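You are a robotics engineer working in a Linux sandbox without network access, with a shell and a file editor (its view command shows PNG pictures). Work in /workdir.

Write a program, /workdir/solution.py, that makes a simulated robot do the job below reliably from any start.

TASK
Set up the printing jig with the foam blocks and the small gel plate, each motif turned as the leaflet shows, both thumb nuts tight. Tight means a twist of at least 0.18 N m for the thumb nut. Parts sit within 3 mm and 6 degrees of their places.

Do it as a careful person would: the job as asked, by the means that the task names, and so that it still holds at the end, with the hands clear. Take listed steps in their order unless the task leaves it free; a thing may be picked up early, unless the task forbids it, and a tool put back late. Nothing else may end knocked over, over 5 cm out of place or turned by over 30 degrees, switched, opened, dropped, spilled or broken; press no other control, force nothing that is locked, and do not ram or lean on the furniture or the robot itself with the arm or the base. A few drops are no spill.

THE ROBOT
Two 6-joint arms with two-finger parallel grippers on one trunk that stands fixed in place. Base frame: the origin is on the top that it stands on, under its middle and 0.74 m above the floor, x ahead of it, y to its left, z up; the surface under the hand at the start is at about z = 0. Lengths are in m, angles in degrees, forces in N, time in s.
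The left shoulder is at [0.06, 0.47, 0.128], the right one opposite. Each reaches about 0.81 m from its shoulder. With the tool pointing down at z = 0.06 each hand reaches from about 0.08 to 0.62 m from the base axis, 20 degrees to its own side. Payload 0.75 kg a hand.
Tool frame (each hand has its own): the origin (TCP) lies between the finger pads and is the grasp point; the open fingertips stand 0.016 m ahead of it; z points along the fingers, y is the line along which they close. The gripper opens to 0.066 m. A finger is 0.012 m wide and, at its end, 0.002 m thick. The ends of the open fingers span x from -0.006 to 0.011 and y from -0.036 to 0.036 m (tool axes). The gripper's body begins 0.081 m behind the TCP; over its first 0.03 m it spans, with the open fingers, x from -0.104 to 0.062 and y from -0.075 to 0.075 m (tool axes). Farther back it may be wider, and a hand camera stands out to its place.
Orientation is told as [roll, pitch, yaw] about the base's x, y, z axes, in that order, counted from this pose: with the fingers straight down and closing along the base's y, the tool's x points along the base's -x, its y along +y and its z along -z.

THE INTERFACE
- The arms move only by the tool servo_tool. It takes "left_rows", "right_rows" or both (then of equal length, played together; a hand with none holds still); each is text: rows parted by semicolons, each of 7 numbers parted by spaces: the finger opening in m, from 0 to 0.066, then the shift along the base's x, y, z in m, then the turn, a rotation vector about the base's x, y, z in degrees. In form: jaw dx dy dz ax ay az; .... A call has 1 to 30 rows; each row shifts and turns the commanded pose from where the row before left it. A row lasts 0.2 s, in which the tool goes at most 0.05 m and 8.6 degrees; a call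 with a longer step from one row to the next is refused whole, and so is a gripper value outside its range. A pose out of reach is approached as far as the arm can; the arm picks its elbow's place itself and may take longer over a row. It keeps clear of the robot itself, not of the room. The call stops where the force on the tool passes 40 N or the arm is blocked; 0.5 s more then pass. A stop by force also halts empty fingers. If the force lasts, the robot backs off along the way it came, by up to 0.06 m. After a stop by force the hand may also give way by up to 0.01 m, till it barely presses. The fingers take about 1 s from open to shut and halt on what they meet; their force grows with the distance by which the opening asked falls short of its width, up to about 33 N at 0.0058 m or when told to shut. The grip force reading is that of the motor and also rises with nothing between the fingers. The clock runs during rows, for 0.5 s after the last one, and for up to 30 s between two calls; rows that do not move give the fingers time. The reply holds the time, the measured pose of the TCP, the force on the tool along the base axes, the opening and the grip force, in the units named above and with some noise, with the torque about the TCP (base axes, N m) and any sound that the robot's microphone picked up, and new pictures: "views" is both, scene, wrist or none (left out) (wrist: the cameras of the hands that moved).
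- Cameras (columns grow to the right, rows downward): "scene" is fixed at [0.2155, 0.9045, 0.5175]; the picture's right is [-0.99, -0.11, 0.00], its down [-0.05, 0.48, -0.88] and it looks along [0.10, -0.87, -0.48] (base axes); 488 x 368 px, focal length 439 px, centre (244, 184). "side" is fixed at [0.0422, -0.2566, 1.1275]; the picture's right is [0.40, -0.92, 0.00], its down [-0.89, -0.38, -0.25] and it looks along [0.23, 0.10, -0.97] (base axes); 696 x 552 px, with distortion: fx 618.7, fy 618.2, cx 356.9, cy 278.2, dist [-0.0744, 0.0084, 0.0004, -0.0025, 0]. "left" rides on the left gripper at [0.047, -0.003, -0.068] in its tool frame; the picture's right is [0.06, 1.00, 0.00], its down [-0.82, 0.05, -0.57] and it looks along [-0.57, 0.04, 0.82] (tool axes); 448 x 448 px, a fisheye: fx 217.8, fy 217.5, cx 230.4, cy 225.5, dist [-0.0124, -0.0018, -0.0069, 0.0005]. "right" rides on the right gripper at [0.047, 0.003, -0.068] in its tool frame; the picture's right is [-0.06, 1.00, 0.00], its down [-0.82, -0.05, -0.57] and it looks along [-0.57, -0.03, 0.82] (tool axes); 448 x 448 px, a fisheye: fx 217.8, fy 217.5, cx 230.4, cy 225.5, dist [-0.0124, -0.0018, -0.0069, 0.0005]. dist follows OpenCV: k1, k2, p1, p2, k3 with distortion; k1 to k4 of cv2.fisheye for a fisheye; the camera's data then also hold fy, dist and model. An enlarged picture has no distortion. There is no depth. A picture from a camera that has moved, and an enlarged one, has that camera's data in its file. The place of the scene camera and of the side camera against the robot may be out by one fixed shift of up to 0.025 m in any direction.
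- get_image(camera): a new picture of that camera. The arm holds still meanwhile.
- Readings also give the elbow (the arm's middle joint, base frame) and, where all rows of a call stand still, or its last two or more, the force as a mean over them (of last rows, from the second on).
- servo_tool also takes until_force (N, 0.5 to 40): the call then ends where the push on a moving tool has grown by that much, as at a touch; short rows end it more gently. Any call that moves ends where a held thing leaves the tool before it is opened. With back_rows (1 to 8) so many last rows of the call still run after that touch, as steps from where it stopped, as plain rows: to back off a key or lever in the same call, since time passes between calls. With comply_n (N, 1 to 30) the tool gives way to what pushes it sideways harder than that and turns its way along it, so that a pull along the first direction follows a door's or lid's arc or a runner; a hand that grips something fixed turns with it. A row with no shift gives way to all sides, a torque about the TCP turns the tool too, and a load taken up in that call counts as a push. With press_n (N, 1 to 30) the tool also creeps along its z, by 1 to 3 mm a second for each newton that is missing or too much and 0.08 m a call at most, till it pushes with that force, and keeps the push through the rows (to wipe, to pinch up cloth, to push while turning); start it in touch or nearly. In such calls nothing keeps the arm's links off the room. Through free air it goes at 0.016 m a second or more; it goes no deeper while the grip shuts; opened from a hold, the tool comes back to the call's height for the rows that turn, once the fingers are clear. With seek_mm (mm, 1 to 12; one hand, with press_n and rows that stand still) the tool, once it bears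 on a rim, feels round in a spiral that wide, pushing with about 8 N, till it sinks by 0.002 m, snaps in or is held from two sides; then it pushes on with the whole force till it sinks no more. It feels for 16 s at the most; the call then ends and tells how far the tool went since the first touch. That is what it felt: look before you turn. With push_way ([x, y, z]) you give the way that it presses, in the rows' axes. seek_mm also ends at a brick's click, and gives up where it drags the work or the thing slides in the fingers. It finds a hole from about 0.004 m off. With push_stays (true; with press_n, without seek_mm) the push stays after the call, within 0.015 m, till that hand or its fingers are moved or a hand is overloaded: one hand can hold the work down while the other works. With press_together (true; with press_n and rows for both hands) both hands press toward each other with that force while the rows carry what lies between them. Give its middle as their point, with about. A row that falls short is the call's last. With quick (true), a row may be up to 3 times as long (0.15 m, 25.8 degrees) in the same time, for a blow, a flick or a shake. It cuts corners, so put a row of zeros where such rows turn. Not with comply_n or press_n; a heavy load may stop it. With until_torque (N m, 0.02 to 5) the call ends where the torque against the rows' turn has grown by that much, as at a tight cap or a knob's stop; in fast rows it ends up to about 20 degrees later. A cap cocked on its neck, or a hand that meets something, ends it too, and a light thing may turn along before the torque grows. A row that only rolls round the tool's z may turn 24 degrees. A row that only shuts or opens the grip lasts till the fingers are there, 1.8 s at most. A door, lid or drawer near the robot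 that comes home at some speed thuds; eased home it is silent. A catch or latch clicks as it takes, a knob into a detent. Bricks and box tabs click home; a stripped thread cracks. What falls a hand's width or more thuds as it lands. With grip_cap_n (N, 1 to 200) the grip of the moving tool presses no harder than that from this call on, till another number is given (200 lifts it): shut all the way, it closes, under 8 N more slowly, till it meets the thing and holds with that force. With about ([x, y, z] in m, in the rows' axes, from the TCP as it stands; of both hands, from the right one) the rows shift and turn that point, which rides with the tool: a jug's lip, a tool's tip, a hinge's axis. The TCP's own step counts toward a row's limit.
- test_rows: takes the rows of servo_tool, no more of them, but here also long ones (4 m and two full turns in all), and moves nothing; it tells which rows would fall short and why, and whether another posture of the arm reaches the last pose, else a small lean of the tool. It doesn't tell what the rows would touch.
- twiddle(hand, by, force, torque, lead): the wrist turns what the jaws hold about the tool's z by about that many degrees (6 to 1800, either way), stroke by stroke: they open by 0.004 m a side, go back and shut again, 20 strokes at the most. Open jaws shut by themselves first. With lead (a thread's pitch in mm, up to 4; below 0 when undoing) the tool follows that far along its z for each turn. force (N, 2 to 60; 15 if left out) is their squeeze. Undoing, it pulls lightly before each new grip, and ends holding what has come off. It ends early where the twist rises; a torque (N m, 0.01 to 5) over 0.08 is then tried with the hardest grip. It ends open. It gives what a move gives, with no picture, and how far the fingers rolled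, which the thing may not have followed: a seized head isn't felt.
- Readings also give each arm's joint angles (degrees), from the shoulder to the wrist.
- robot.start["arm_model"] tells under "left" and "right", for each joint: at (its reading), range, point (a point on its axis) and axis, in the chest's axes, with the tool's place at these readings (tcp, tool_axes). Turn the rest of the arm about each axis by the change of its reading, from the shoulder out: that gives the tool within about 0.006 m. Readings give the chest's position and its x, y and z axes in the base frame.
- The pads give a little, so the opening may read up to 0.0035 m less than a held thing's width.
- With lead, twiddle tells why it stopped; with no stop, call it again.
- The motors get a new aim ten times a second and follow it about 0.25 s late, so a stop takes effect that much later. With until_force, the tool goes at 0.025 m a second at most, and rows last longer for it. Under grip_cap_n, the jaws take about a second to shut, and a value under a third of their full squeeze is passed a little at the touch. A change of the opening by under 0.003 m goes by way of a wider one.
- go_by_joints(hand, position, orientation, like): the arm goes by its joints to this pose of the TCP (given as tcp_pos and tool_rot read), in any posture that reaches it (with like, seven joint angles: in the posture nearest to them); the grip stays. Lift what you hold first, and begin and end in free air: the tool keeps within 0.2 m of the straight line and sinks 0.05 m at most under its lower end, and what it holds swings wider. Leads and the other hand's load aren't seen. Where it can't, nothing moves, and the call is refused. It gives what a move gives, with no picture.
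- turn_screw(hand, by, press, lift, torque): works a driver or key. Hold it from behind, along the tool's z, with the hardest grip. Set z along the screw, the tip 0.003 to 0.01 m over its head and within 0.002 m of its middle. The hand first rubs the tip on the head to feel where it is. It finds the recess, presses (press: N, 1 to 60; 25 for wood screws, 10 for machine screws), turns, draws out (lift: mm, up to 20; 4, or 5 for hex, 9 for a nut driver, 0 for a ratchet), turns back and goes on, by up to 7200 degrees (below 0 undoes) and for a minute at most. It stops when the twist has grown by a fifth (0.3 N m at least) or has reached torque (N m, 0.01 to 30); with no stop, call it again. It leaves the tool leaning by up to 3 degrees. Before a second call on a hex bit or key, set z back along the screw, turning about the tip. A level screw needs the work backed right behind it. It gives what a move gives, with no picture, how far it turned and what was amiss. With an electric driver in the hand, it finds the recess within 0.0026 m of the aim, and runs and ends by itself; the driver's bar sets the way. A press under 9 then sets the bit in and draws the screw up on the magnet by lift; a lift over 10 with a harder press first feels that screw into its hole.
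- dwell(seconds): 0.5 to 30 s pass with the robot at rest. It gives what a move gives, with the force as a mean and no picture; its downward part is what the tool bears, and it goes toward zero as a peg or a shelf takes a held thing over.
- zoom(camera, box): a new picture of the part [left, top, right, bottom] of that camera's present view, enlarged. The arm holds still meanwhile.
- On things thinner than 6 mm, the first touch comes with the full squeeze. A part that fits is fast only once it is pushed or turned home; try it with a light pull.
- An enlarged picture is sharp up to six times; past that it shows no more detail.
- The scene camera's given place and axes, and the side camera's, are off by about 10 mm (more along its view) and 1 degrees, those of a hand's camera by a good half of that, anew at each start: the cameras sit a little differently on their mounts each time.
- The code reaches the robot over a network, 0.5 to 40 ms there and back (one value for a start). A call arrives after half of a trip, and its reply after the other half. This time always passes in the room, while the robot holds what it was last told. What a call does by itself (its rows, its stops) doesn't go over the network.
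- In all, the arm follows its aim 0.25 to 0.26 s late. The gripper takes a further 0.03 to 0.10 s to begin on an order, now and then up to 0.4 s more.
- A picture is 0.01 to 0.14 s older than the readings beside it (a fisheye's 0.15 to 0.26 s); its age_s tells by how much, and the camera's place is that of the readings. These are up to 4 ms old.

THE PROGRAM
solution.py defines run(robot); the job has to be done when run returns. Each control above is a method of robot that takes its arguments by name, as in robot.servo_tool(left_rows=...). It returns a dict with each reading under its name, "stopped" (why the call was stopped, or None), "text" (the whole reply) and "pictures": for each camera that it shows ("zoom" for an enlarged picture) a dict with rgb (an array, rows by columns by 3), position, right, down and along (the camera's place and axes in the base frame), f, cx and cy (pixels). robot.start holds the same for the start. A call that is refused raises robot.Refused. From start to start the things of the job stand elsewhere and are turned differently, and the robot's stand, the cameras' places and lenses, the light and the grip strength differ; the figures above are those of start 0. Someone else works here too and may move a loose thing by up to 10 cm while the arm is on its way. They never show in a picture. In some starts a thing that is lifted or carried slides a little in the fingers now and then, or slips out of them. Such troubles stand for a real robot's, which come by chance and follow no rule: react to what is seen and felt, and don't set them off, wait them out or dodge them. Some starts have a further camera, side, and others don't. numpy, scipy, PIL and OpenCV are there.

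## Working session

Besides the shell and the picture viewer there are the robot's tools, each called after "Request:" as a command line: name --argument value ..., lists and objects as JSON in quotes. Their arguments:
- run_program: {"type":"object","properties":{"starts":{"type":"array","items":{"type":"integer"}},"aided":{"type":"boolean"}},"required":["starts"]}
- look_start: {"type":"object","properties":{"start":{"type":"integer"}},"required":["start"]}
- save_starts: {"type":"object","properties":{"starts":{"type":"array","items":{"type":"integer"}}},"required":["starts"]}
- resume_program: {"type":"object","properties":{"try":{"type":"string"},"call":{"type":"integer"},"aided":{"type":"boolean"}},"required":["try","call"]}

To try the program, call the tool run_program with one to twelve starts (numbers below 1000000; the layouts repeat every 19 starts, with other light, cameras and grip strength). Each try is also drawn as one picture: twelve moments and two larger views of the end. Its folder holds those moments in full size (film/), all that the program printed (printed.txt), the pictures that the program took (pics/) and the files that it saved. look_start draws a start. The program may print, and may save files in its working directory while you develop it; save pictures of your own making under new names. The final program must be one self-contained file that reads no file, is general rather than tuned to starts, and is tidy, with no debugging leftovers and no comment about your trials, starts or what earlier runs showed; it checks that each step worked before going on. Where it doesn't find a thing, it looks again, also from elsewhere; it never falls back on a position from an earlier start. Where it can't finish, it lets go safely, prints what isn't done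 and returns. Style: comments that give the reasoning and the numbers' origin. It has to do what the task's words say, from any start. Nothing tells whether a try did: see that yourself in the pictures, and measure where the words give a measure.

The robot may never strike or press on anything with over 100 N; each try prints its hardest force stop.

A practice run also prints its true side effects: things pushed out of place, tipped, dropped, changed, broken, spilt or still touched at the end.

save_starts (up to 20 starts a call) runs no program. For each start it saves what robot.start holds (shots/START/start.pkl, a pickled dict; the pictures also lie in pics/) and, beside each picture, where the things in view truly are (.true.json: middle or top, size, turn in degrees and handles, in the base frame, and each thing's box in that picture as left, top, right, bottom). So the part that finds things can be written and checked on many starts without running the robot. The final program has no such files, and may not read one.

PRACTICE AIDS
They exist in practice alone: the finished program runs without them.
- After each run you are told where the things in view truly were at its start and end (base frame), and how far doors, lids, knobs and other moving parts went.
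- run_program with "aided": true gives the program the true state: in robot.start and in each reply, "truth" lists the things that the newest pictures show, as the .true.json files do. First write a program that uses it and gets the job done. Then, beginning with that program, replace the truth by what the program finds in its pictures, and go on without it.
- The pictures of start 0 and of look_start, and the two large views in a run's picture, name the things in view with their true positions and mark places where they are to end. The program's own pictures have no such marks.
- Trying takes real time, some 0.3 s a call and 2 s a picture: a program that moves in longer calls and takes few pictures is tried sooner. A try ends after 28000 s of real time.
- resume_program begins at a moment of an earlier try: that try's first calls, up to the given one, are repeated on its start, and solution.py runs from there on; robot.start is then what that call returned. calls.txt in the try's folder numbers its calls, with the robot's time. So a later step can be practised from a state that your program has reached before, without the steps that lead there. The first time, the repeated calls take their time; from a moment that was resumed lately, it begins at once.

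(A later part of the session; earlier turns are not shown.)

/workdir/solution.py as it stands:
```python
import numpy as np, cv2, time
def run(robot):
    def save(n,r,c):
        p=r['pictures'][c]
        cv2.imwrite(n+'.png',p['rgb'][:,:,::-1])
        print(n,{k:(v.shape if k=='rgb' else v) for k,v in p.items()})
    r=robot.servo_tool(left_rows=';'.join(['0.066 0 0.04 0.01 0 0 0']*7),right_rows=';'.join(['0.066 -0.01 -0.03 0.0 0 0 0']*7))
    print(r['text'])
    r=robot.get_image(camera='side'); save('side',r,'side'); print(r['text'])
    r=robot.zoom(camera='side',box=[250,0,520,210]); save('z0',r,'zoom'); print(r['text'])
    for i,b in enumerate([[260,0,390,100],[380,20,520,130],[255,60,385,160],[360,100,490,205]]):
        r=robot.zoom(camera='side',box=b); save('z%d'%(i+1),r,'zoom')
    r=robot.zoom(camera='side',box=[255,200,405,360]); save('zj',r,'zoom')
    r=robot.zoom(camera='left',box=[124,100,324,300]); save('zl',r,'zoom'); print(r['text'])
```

View /workdir/dev/leaf.png

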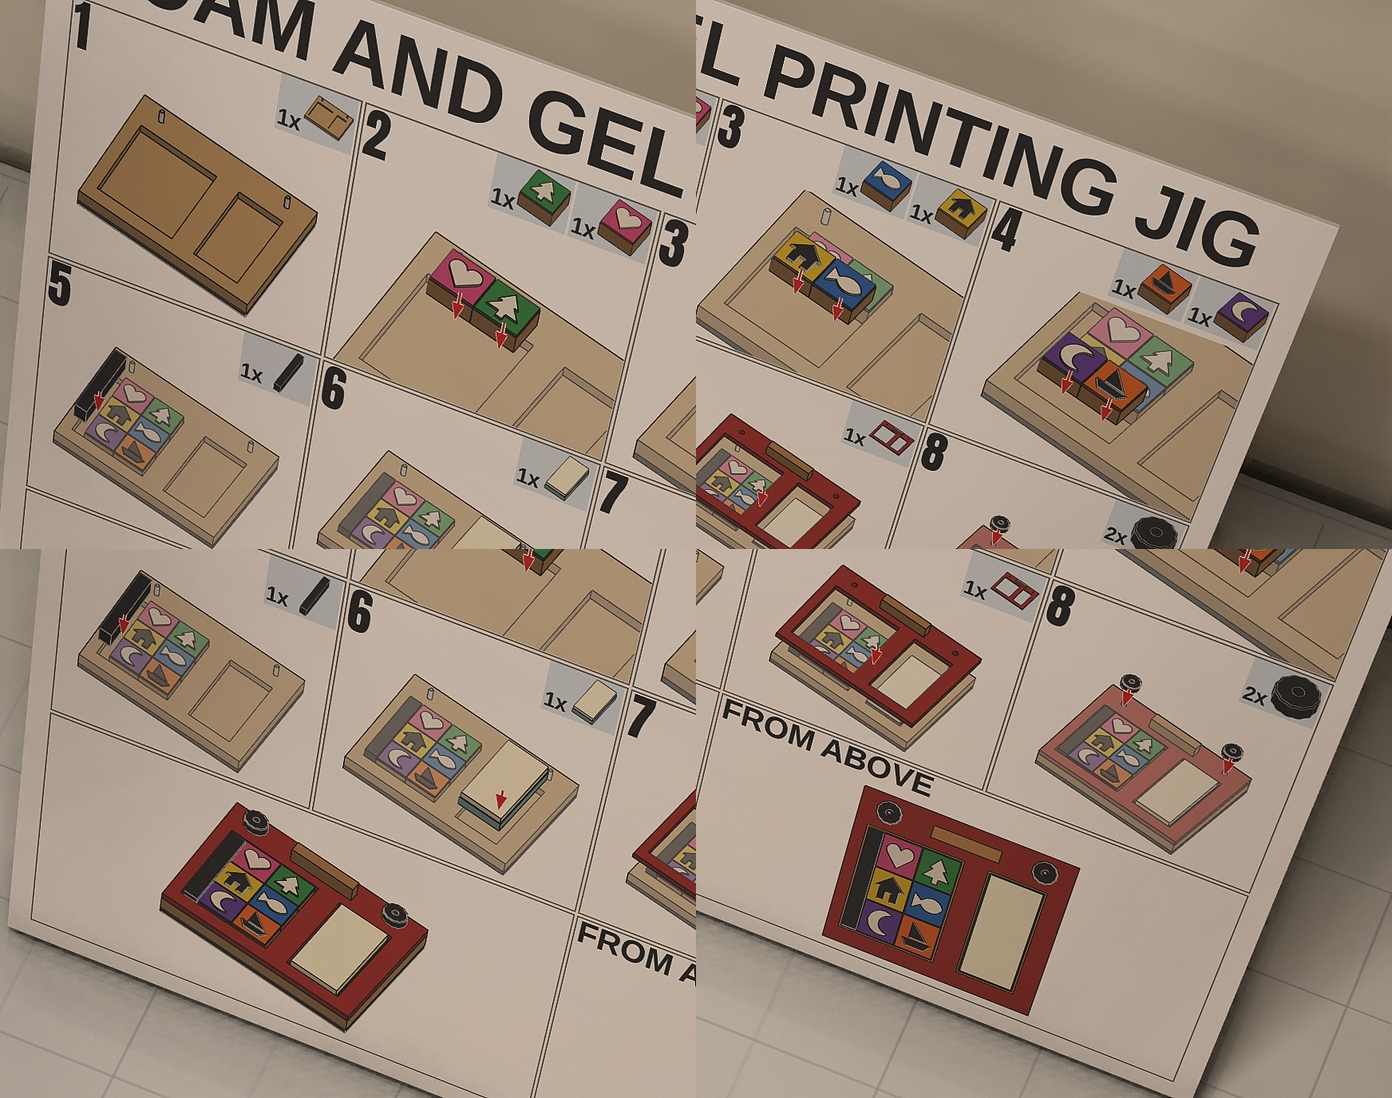

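View /workdir/runs/002_start0/zj.png

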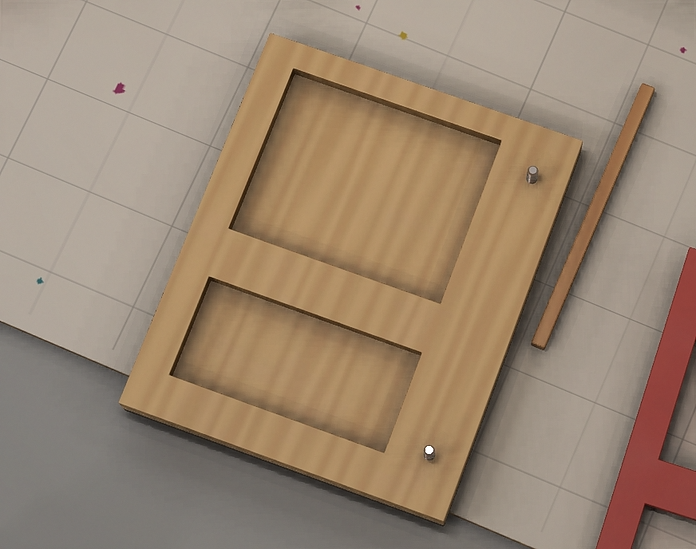

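```bash
cd /workdir; cat > dev/base0.py <<'E'
import numpy as np, cv2, time, pickle
from scipy.spatial.transform import Rotation as Rot
R0=np.diag([-1.,1,-1])
def rot_of(rpy): return Rot.from_euler('xyz',rpy,degrees=True).as_matrix()@R0
class Arm:
    def __init__(s,robot,h):
        s.robot=robot;s.h=h;r=robot.start
        s.p=np.array(r[h+'_tcp_pos']);s.R=rot_of(r[h+'_tool_rot']);s.jaw=0.066;s.r=r
    def go(s,p,rpy=None,R=None,jaw=None,hold=0,step=0.04,**k):
        if R is None: R=s.R if rpy is None else rot_of(rpy)
        if jaw is not None: s.jaw=jaw
        d=np.array(p)-s.p; w=Rot.from_matrix(R@s.R.T).as_rotvec(degrees=True)
        n=int(max(1,np.ceil(np.linalg.norm(d)/step),np.ceil(np.linalg.norm(w)/8)))
        rows=['%.4f %.6f %.6f %.6f %.4f %.4f %.4f'%(s.jaw,*(d/n),*(w/n))]*n+['%.4f 0 0 0 0 0 0'%s.jaw]*hold
        r=s.robot.servo_tool(**{s.h+'_rows':';'.join(rows)},**k)
        s.p=np.array(p,float);s.R=R;s.r=r
        print(s.h,'t=%.1f'%r['clock'],'cmd',np.round(s.p,4),'err',np.round(1000*(r[s.h+'_tcp_pos']-s.p),1),'rerr',np.round(Rot.from_matrix(rot_of(r[s.h+'_tool_rot'])@R.T).as_rotvec(degrees=True),1),'F',r[s.h+'_ft_force'],'w',r[s.h+'_grip_width'],r[s.h+'_gripper_force'],r['stopped'])
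        return r
LOG=[]
def snap(a,name,box=None,cam=None):
    cam=cam or a.h
    r=a.robot.get_image(camera=cam) if box is None else a.robot.zoom(camera=cam,box=box)
    p=r['pictures'][cam if box is None else 'zoom']
    LOG.append(dict(name=name,pic=p,read={k:v for k,v in a.r.items() if k!='pictures'},truth=r.get('truth'),cam=cam))
    return p
def dump(): pickle.dump(LOG,open('log.pkl','wb'))
E
cat dev/base0.py > solution.py; cat >> solution.py <<'E'
def run(robot):
    L=Arm(robot,'left');Rr=Arm(robot,'right')
    print(robot.start['truth'][:2])
    t=time.time()
    L.go([0.3,0.3,0.25],[0,0,0],hold=2)
    # jig
    for i,(p,rpy) in enumerate([([0.36,-0.048,0.2],[0,0,0]),([0.36,-0.048,0.12],[0,0,0]),([0.36,-0.048,0.12],[0,0,90]),([0.36,-0.048,0.12],[0,0,45]),([0.36,-0.048,0.12],[0,0,-60]),([0.3,-0.048,0.09],[0,-25,0]),([0.36,-0.16,0.08],[0,-25,70]),([0.4,-0.13,0.07],[0,0,60])]):
        Rr.go(p,rpy,hold=2); snap(Rr,'jig%d'%i)
        if i in(1,2,5,6,7):
            snap(Rr,'jigz%d'%i,[100,50,350,300])
    snap(Rr,'stud',[170,130,290,250])
    Rr.go([0.3,-0.2,0.15],[0,0,0])
    for i,(p,rpy) in enumerate([([0.26,-0.306,0.16],[0,0,0]),([0.26,-0.306,0.16],[0,0,90]),([0.26,-0.306,0.16],[0,0,-80]),([0.26,-0.306,0.1],[0,-20,20])]):
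        Rr.go(p,rpy,hold=2); snap(Rr,'frame%d'%i); snap(Rr,'framez%d'%i,[100,50,350,300])
    Rr.go([0.359,-0.5,0.07],[0,0,0],hold=2); snap(Rr,'nut'); snap(Rr,'nutz',[190,140,270,220])
    Rr.go([0.33,-0.5,0.06],[0,-30,0],hold=2); snap(Rr,'nut2'); snap(Rr,'nutz2',[180,140,280,240])
    for n,p in (('house',[0.275,0.244]),('gel',[0.383,0.29]),('bar',[0.383,0.367]),('moon',[0.419,0.174])):
        L.go(p+[0.08],[0,0,0],hold=2); snap(L,n); snap(L,n+'z',[130,90,330,290])
    for j in (0.04,0.016,0.0):
        L.go(L.p,jaw=j,hold=4); snap(L,'jaw%g'%j)
    print(time.time()-t)
    dump()
E
```

```text
(no output)
```

Request:
run_program --starts '[5]' --aided true

```text
start 5: the program ran to its end; ended at 53 s after 60 calls; force stops 0; side effects: none; picture: runs/003_start5/film.png
truly, at the start (base frame, m): printing jig middle [0.364, -0.048, 0.025], turned -90.0 degrees; pink heart block middle [0.355, 0.484, 0.011], turned 107.0 degrees; green tree block middle [0.222, 0.059, 0.017], turned -144.0 degrees; yellow house block middle [0.275, 0.244, 0.017], turned 175.0 degrees; blue fish block middle [0.496, 0.216, 0.017], turned 160.0 degrees; purple moon block middle [0.419, 0.174, 0.017], turned 143.0 degrees; orange boat block middle [0.51, 0.315, 0.017], turned -128.0 degrees; black lock bar middle [0.383, 0.367, 0.016], turned -93.0 degrees; small gel plate middle [0.383, 0.29, 0.017], turned -87.0 degrees; red paper frame middle [0.249, -0.306, 0.023], turned 109.0 degrees; thumb nut middle [0.492, -0.269, 0.014], turned -56.0 degrees; thumb nut middle [0.359, -0.501, 0.014], turned 160.0 degrees; white work board middle [0.473, -0.048, 0.007], turned -90.0 degrees; leaflet middle [0.622, -0.048, 0.139], turned -90.0 degrees
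truly, at the end (base frame, m): printing jig middle [0.364, -0.048, 0.025], turned -90.0 degrees; pink heart block middle [0.355, 0.484, 0.011], turned 107.0 degrees; green tree block middle [0.222, 0.059, 0.017], turned -144.0 degrees; yellow house block middle [0.275, 0.244, 0.017], turned 175.0 degrees; blue fish block middle [0.496, 0.216, 0.017], turned 160.0 degrees; purple moon block middle [0.419, 0.174, 0.017], turned 143.0 degrees; orange boat block middle [0.51, 0.315, 0.017], turned -128.0 degrees; black lock bar middle [0.383, 0.367, 0.016], turned -93.0 degrees; small gel plate middle [0.387, 0.236, 0.017], turned -93.0 degrees; red paper frame middle [0.249, -0.306, 0.023], turned 109.0 degrees; thumb nut middle [0.492, -0.269, 0.014], turned -56.0 degrees; thumb nut middle [0.359, -0.501, 0.014], turned 160.0 degrees; white work board middle [0.473, -0.048, 0.007], turned -90.0 degrees; leaflet middle [0.622, -0.048, 0.139], turned -90.0 degrees
 0.0657 0.1 None
right t=4.6 cmd [ 0.36  -0.048  0.12 ] err [ 1.2 -0.5 -8.7] rerr [-0.8  0.5 -0.1] F [8.5, 11.1, 1.0] w 0.0657 0.0 None
right t=7.9 cmd [ 0.36  -0.048  0.12 ] err [-3.9 -1.3 -4.3] rerr [-0.5  2.1 -0.1] F [-3.9, -4.9, -2.0] w 0.0657 0.1 None
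right t=10.0 cmd [ 0.36  -0.048  0.12 ] err [-0.6 -0.4 -6.4] rerr [-0.2  1.1  0.3] F [6.4, 7.9, 0.8] w 0.0657 0.1 None
right t=13.7 cmd [ 0.36  -0.048  0.12 ] err [ 0.3 -3.4 -5.1] rerr [-1.8 -0.3 -0. ] F [1.3, 1.4, -1.1] w 0.0657 0.0 None
right t=16.4 cmd [ 0.3   -0.048  0.09 ] err [-0.6 -3.6 -5.4] rerr [-0.5  0.2 -0.2] F [3.9, 8.3, -0.9] w 0.0657 0.0 None
right t=19.2 cmd [ 0.36 -0.16  0.08] err [-2.5 -0.4 -0.1] rerr [0.4 1.6 0.6] F [2.8, 3.1, -0.1] w 0.0657 0.0 None
right t=20.9 cmd [ 0.4  -0.13  0.07] err [-2.7 -5.5  2. ] rerr [0.5 1.5 0.2] F [-6.1, -6.9, -0.6] w 0.0657 0.1 None
right t=23.0 cmd [ 0.3  -0.2   0.15] err [ 2.8 -0.7  0.7] rerr [ 0.3  0.1 -0. ] F [5.7, 4.8, 0.2] w 0.0657 0.1 None
right t=24.5 cmd [ 0.26  -0.306  0.16 ] err [-0.4 -0.3  4. ] rerr [ 0.6 -0.1  0. ] F [3.8, 3.1, 1.2] w 0.0657 0.0 None
right t=27.9 cmd [ 0.26  -0.306  0.16 ] err [-2.9 -1.7  4.4] rerr [ 0.5  1.8 -0.1] F [-3.6, -2.2, -2.0] w 0.0657 0.1 None
right t=33.2 cmd [ 0.26  -0.306  0.16 ] err [-1.5 -2.4  4.9] rerr [-1.  -0.5  0.3] F [-2.1, -2.6, 0.0] w 0.0657 0.0 None
right t=36.7 cmd [ 0.26  -0.306  0.1  ] err [-1.8 -0.6  5.7] rerr [0.8 0.1 0.5] F [2.6, 4.4, 0.4] w 0.0657 0.0 None
right t=38.8 cmd [ 0.359 -0.5    0.07 ] err [-5.5  2.3  3.7] rerr [ 1.2  0.1 -0. ] F [-5.3, 1.5, -0.9] w 0.0657 0.0 None
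right t=40.5 cmd [ 0.33 -0.5   0.06] err [-1.8  2.1  5. ] rerr [ 1.2 -0.   0.7] F [5.0, 1.1, 0.1] w 0.0657 0.0 None
left t=42.5 cmd [0.275 0.244 0.08 ] err [1.  1.5 7.8] rerr [-0.5 -0.4  0.1] F [0.5, 0.1, 2.8] w 0.0662 0.1 None
left t=44.0 cmd [0.383 0.29  0.08 ] err [-4.7  0.5  0.8] rerr [-0.1  0.2  0. ] F [-6.5, 1.8, -0.2] w 0.0662 0.1 None
left t=45.3 cmd [0.383 0.367 0.08 ] err [-1.  -0.8 -0.6] rerr [-0.2  0.7  0.1] F [6.4, -3.1, -1.0] w 0.0662 0.1 None
left t=47.3 cmd [0.419 0.174 0.08 ] err [-3.   3.7 -2.6] rerr [ 0.   0.4 -0.1] F [-6.4, 6.0, 0.4] w 0.0662 0.1 None
left t=49.2 cmd [0.419 0.174 0.08 ] err [-2.6  3.4 -2.5] rerr [ 0.   0.3 -0.1] F [-3.0, 2.4, 0.6] w 0.04 0.0 None
left t=50.9 cmd [0.419 0.174 0.08 ] err [-1.7  2.6 -2.5] rerr [-0.2  0.  -0.1] F [0.9, -0.3, 1.0] w 0.016 0.0 None
left t=52.6 cmd [0.419 0.174 0.08 ] err [-2.2  2.9 -2.5] rerr [-0.1  0.2 -0.1] F [-2.8, 2.8, 0.5] w 0.0 25.8 None
77.97020745277405
```

```bash
cd /workdir; cat runs/003_start5/printed.txt; cat > dev/sheet.py <<'E'
import sys,pickle,cv2,numpy as np
def sheet(ims,out,cols=4,sz=448):
    o=[]
    for n,im in ims:
        im=cv2.resize(im,(sz,sz),interpolation=cv2.INTER_AREA if im.shape[0]>sz else cv2.INTER_CUBIC).copy()
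        cv2.putText(im,n,(3,16),0,0.55,(0,255,255),1,cv2.LINE_AA);o.append(im)
    while len(o)%cols:o.append(o[0]*0)
    cv2.imwrite(out,np.vstack([np.hstack(o[i:i+cols]) for i in range(0,len(o),cols)]))
if __name__=='__main__':
    L=pickle.load(open(sys.argv[1],'rb'))
    a,b=int(sys.argv[2]),int(sys.argv[3])
    sheet([(e['name'],e['pic']['rgb'][:,:,::-1]) for e in L[a:b]],'/workdir/dev/s.png')
E
python3 dev/sheet.py runs/003_start5/log.pkl 0 12
```

```text
[{'name': 'printing jig', 'centre': [0.364, -0.048, 0.025], 'size': [0.22, 0.182, 0.038], 'yaw': -90.0, 'tilt': 0, 'foot_top_z': [0.006, 0.044]}, {'name': 'pink heart block', 'centre': [0.355, 0.484, 0.011], 'size': [0.04, 0.04, 0.022], 'yaw': 107.0, 'tilt': 0, 'foot_top_z': [0.0, 0.022]}]
left t=1.7 cmd [0.3  0.3  0.25] err [ 1.  -2.4  1.5] rerr [0.  0.3 0. ] F [5.2, -3.3, 3.7] w 0.0662 0.0 None
right t=3.0 cmd [ 0.36  -0.048  0.2  ] err [ 0.9 -1.1  0.3] rerr [-0.1  0.  -0.1] F [-7.7, -11.5, -5.4] w 0.0657 0.1 None
right t=4.6 cmd [ 0.36  -0.048  0.12 ] err [ 1.2 -0.5 -8.7] rerr [-0.8  0.5 -0.1] F [8.5, 11.1, 1.0] w 0.0657 0.0 None
right t=7.9 cmd [ 0.36  -0.048  0.12 ] err [-3.9 -1.3 -4.3] rerr [-0.5  2.1 -0.1] F [-3.9, -4.9, -2.0] w 0.0657 0.1 None
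right t=10.0 cmd [ 0.36  -0.048  0.12 ] err [-0.6 -0.4 -6.4] rerr [-0.2  1.1  0.3] F [6.4, 7.9, 0.8] w 0.0657 0.1 None
right t=13.7 cmd [ 0.36  -0.048  0.12 ] err [ 0.3 -3.4 -5.1] rerr [-1.8 -0.3 -0. ] F [1.3, 1.4, -1.1] w 0.0657 0.0 None
right t=16.4 cmd [ 0.3   -0.048  0.09 ] err [-0.6 -3.6 -5.4] rerr [-0.5  0.2 -0.2] F [3.9, 8.3, -0.9] w 0.0657 0.0 None
right t=19.2 cmd [ 0.36 -0.16  0.08] err [-2.5 -0.4 -0.1] rerr [0.4 1.6 0.6] F [2.8, 3.1, -0.1] w 0.0657 0.0 None
right t=20.9 cmd [ 0.4  -0.13  0.07] err [-2.7 -5.5  2. ] rerr [0.5 1.5 0.2] F [-6.1, -6.9, -0.6] w 0.0657 0.1 None
right t=23.0 cmd [ 0.3  -0.2   0.15] err [ 2.8 -0.7  0.7] rerr [ 0.3  0.1 -0. ] F [5.7, 4.8, 0.2] w 0.0657 0.1 None
right t=24.5 cmd [ 0.26  -0.306  0.16 ] err [-0.4 -0.3  4. ] rerr [ 0.6 -0.1  0. ] F [3.8, 3.1, 1.2] w 0.0657 0.0 None
right t=27.9 cmd [ 0.26  -0.306  0.16 ] err [-2.9 -1.7  4.4] rerr [ 0.5  1.8 -0.1] F [-3.6, -2.2, -2.0] w 0.0657 0.1 None
right t=33.2 cmd [ 0.26  -0.306  0.16 ] err [-1.5 -2.4  4.9] rerr [-1.  -0.5  0.3] F [-2.1, -2.6, 0.0] w 0.0657 0.0 None
right t=36.7 cmd [ 0.26  -0.306  0.1  ] err [-1.8 -0.6  5.7] rerr [0.8 0.1 0.5] F [2.6, 4.4, 0.4] w 0.0657 0.0 None
right t=38.8 cmd [ 0.359 -0.5    0.07 ] err [-5.5  2.3  3.7] rerr [ 1.2  0.1 -0. ] F [-5.3, 1.5, -0.9] w 0.0657 0.0 None
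right t=40.5 cmd [ 0.33 -0.5   0.06] err [-1.8  2.1  5. ] rerr [ 1.2 -0.   0.7] F [5.0, 1.1, 0.1] w 0.0657 0.0 None
left t=42.5 cmd [0.275 0.244 0.08 ] err [1.  1.5 7.8] rerr [-0.5 -0.4  0.1] F [0.5, 0.1, 2.8] w 0.0662 0.1 None
left t=44.0 cmd [0.383 0.29  0.08 ] err [-4.7  0.5  0.8] rerr [-0.1  0.2  0. ] F [-6.5, 1.8, -0.2] w 0.0662 0.1 None
left t=45.3 cmd [0.383 0.367 0.08 ] err [-1.  -0.8 -0.6] rerr [-0.2  0.7  0.1] F [6.4, -3.1, -1.0] w 0.0662 0.1 None
left t=47.3 cmd [0.419 0.174 0.08 ] err [-3.   3.7 -2.6] rerr [ 0.   0.4 -0.1] F [-6.4, 6.0, 0.4] w 0.0662 0.1 None
left t=49.2 cmd [0.419 0.174 0.08 ] err [-2.6  3.4 -2.5] rerr [ 0.   0.3 -0.1] F [-3.0, 2.4, 0.6] w 0.04 0.0 None
left t=50.9 cmd [0.419 0.174 0.08 ] err [-1.7  2.6 -2.5] rerr [-0.2  0.  -0.1] F [0.9, -0.3, 1.0] w 0.016 0.0 None
left t=52.6 cmd [0.419 0.174 0.08 ] err [-2.2  2.9 -2.5] rerr [-0.1  0.2 -0.1] F [-2.8, 2.8, 0.5] w 0.0 25.8 None
77.97020745277405
```

View /workdir/dev/s.png

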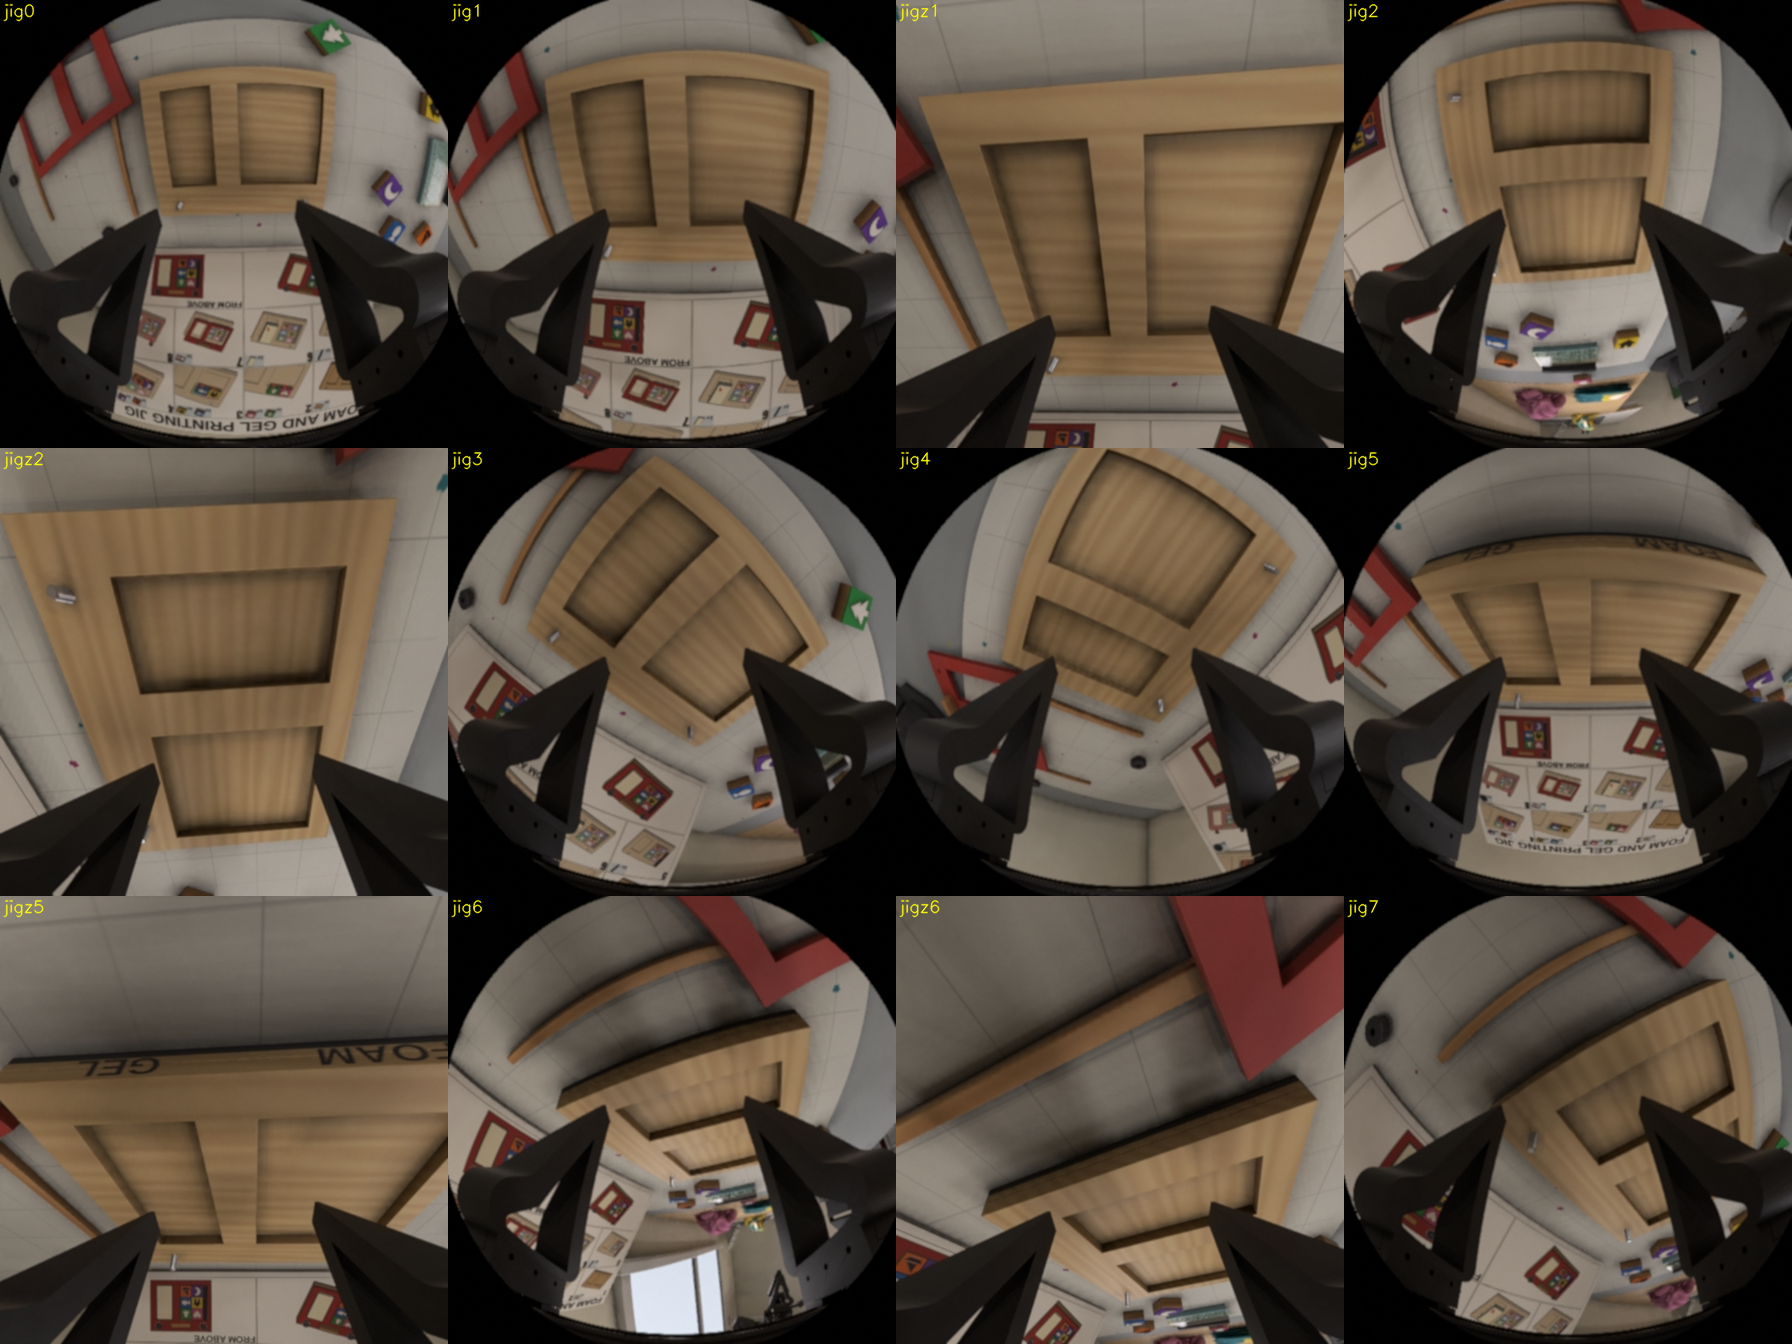

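```bash
cd /workdir; python3 - <<'E'
import pickle,sys
sys.path.insert(0,'dev')
from sheet import sheet
L=pickle.load(open('runs/003_start5/log.pkl','rb'))
D={e['name']:e['pic']['rgb'][:,:,::-1] for e in L}
sheet([(n,D[n]) for n in 'stud frame0 frame1 frame2 framez3 nutz nutz2 housez gelz barz moonz jaw0'.split()],'dev/s.png')
E
```

```text
(no output)
```

View /workdir/dev/s.png

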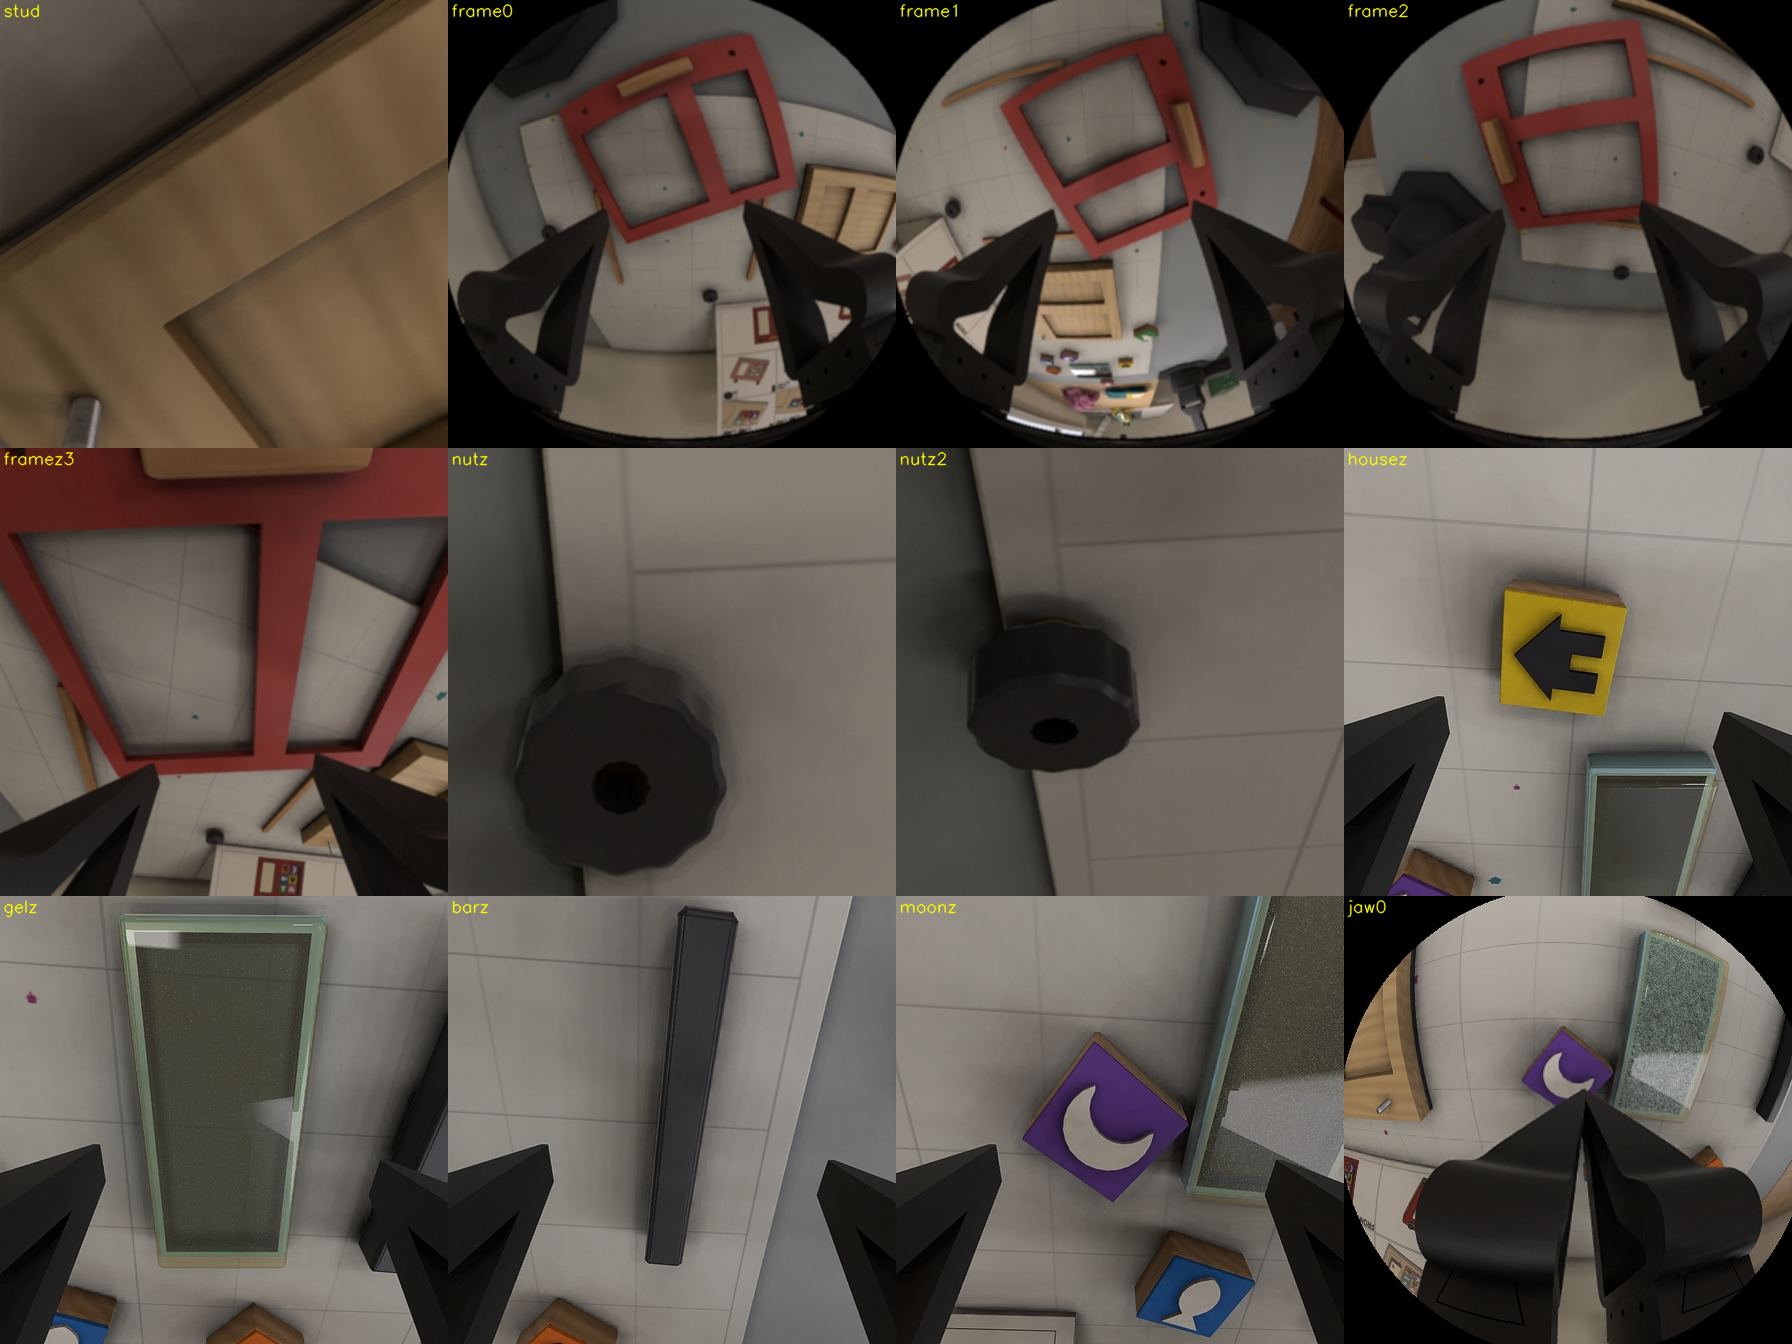

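```bash
cd /workdir; cat dev/base0.py > solution.py; cat >> solution.py <<'E'
def run(robot):
    L=Arm(robot,'left');A=Arm(robot,'right')
    t=time.time()
    L.go([0.3,0.3,0.25],[0,0,0],hold=2)
    p0=np.array([0.36,-0.048,0.09])
    A.go(p0,[0,0,30])
    def dw(n,s=0.5):
        for i in range(n):
            r=robot.dwell(seconds=s)
            print('   t=%.1f'%r['clock'],np.round(1000*(r['right_tcp_pos']-A.p),1),np.round(Rot.from_matrix(rot_of(r['right_tool_rot'])@A.R.T).as_rotvec(degrees=True),1),r['right_ft_force'],r['right_joint angles'])
    dw(10);dw(4,3)
    for ax in (0,2):
        for d in (1,1,1,1,1,-1,-1,-1,-1,-1):
            e=np.zeros(3);e[ax]=d*0.001
            A.go(A.p+e)
        dw(3)
    print('down')
    for i in range(5):
        A.go(A.p+[0,0,-0.004]);
    dw(4)
    print(time.time()-t)
    print(robot.test_rows(right_rows='0.066 0.3 0.2 0 0 0 0'))
    print(robot.twiddle(hand='right',by=60,force=15,lead=1,torque=0.2)['text'])
E
```

```text
(no output)
```

Request:
run_program --starts '[5]'

```text
start 5: the program ran to its end; ended at 60 s after 53 calls; force stops 0; side effects: none; picture: runs/004_start5/film.png
truly, at the start (base frame, m): printing jig middle [0.364, -0.048, 0.025], turned -90.0 degrees; pink heart block middle [0.355, 0.484, 0.011], turned 107.0 degrees; green tree block middle [0.222, 0.059, 0.017], turned -144.0 degrees; yellow house block middle [0.275, 0.244, 0.017], turned 175.0 degrees; blue fish block middle [0.496, 0.216, 0.017], turned 160.0 degrees; purple moon block middle [0.419, 0.174, 0.017], turned 143.0 degrees; orange boat block middle [0.51, 0.315, 0.017], turned -128.0 degrees; black lock bar middle [0.383, 0.367, 0.016], turned -93.0 degrees; small gel plate middle [0.383,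 0.29, 0.017], turned -87.0 degrees; red paper frame middle [0.249, -0.306, 0.023], turned 109.0 degrees; thumb nut middle [0.492, -0.269, 0.014], turned -56.0 degrees; thumb nut middle [0.359, -0.501, 0.014], turned 160.0 degrees; white work board middle [0.473, -0.048, 0.007], turned -90.0 degrees; leaflet middle [0.622, -0.048, 0.139], turned -90.0 degrees
truly, at the end (base frame, m): printing jig middle [0.364, -0.048, 0.025], turned -90.0 degrees; pink heart block middle [0.355, 0.484, 0.011], turned 107.0 degrees; green tree block middle [0.222, 0.059, 0.017], turned -144.0 degrees; yellow house block middle [0.275, 0.244, 0.017], turned 175.0 degrees; blue fish block middle [0.496, 0.216, 0.017], turned 160.0 degrees; purple moon block middle [0.419, 0.174, 0.017], turned 143.0 degrees; orange boat block middle [0.51, 0.315, 0.017], turned -128.0 degrees; black lock bar middle [0.383, 0.367, 0.016], turned -93.0 degrees; small gel plate middle [0.383, 0.29, 0.017], turned -87.0 degrees; red paper frame middle [0.249, -0.306, 0.023], turned 109.0 degrees; thumb nut middle [0.492, -0.269, 0.014], turned -56.0 degrees; thumb nut middle [0.359, -0.501, 0.014], turned 160.0 degrees; white work board middle [0.473, -0.048, 0.007], turned -90.0 degrees; leaflet middle [0.622, -0.048, 0.139], turned -90.0 degrees; folded teal t-shirt middle [0.292, 0.686, 0.03], turned -89.0 degrees
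0.2 None
   t=45.2 [-0.8 -2.8 -2.7] [ 0.2  0.5 -0. ] [4.0, 5.4, 0.5] [54.3, 34.9, 0.0, 65.3, 0.5, 80.0, 24.1]
   t=46.2 [-0.9 -2.8 -2.8] [ 0.1  0.4 -0. ] [3.9, 5.2, 1.0] [54.3, 34.9, 0.0, 65.3, 0.5, 80.0, 24.1]
   t=47.2 [-0.9 -2.9 -2.9] [ 0.1  0.4 -0. ] [3.8, 5.1, 1.3] [54.3, 34.9, 0.0, 65.3, 0.5, 80.0, 24.2]
down
right t=47.9 cmd [ 0.36  -0.048  0.086] err [-0.3 -2.3 -0.6] rerr [ 0.4  0.3 -0. ] F [3.2, 4.8, 2.9] w 0.0657 0.1 None
right t=48.6 cmd [ 0.36  -0.048  0.082] err [-0.4 -2.2  0.6] rerr [0.4 0.2 0. ] F [2.0, 3.6, 1.8] w 0.0657 0.0 None
right t=49.3 cmd [ 0.36  -0.048  0.078] err [-0.3 -1.4  4.5] rerr [0.7 0.3 0. ] F [1.1, 0.7, 2.8] w 0.0657 0.0 None
right t=50.0 cmd [ 0.36  -0.048  0.074] err [-0.4 -1.7  4.2] rerr [0.7 0.3 0. ] F [1.0, 1.5, 2.0] w 0.0657 0.1 None
right t=50.7 cmd [ 0.36  -0.048  0.07 ] err [-0.2 -1.4  4.6] rerr [0.7 0.2 0. ] F [-0.3, 1.0, 2.7] w 0.0657 0.0 None
   t=51.7 [-0.2 -1.5  4.3] [0.7 0.3 0. ] [0.1, -0.3, 2.1] [54.3, 35.3, 0.0, 67.1, 0.6, 77.2, 24.1]
   t=52.7 [-0.5 -1.4  4.1] [0.7 0.3 0. ] [-0.3, 0.4, 2.4] [54.3, 35.3, 0.0, 67.1, 0.6, 77.2, 24.1]
   t=53.7 [-0.6 -1.5  3.9] [0.7 0.3 0. ] [0.5, 0.0, 2.2] [54.3, 35.3, 0.0, 67.1, 0.6, 77.2, 24.1]
   t=54.7 [-0.6 -1.6  3.7] [0.7 0.3 0. ] [-0.5, 0.3, 3.2] [54.3, 35.4, 0.0, 67.1, 0.6, 77.2, 24.1]
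45.40219736099243
{'stopped': None, 'text': 'right hand would fall short: row 1 (row 1: the arm is stretched; short by 0.284 m and 0.0 degrees; no clear posture reaches the last pose from here)', 'right hand would fall short': 'row 1 (row 1: the arm is stretched; short by 0.284 m and 0.0 degrees; no clear posture reaches the last pose from here)', 'pictures': {}}
clock: 59.7
left_tcp_pos: [0.3005, 0.2999, 0.2518]
left_tool_rot: [-0.1, 0.2, 0.1]
left_ft_force: [0.4, -0.5, 0.6]
left_mean force: [0.44, -0.62, 0.32]
left_moment: [0.0, 0.01, 0.04]
left_grip_width: 0.0662
left_gripper_force: 0.1
left_joint angles: [35.2, -12.1, 0.0, 98.7, 0.2, 93.5, 35.2]
left_elbow: [0.0575, 0.4746, 0.4324]
right_tcp_pos: [0.3587, -0.0512, 0.0701]
right_tool_rot: [0.4, 0.3, 30.0]
right_ft_force: [-2.4, -3.2, 1.1]
right_mean force: [-2.58, -3.56, 0.19]
right_moment: [0.08, 0.0, 0.0]
right_grip_width: 0.0002
right_gripper_force: 12.8
right_joint angles: [54.3, 35.5, 0.0, 67.6, 0.5, 77.1, 24.1]
right_elbow: [0.1901, -0.2888, 0.3366]
chest position: [-0.0001, -0.0, 0.1281]
chest axes: [[1.0, 0.0, 0.0], [0.0, 1.0, 0.0], [0.0, 0.0, 1.0]]
fingers rolled: 0.0
strokes: 0
stopped: the jaws are shut, and hold nothing
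```

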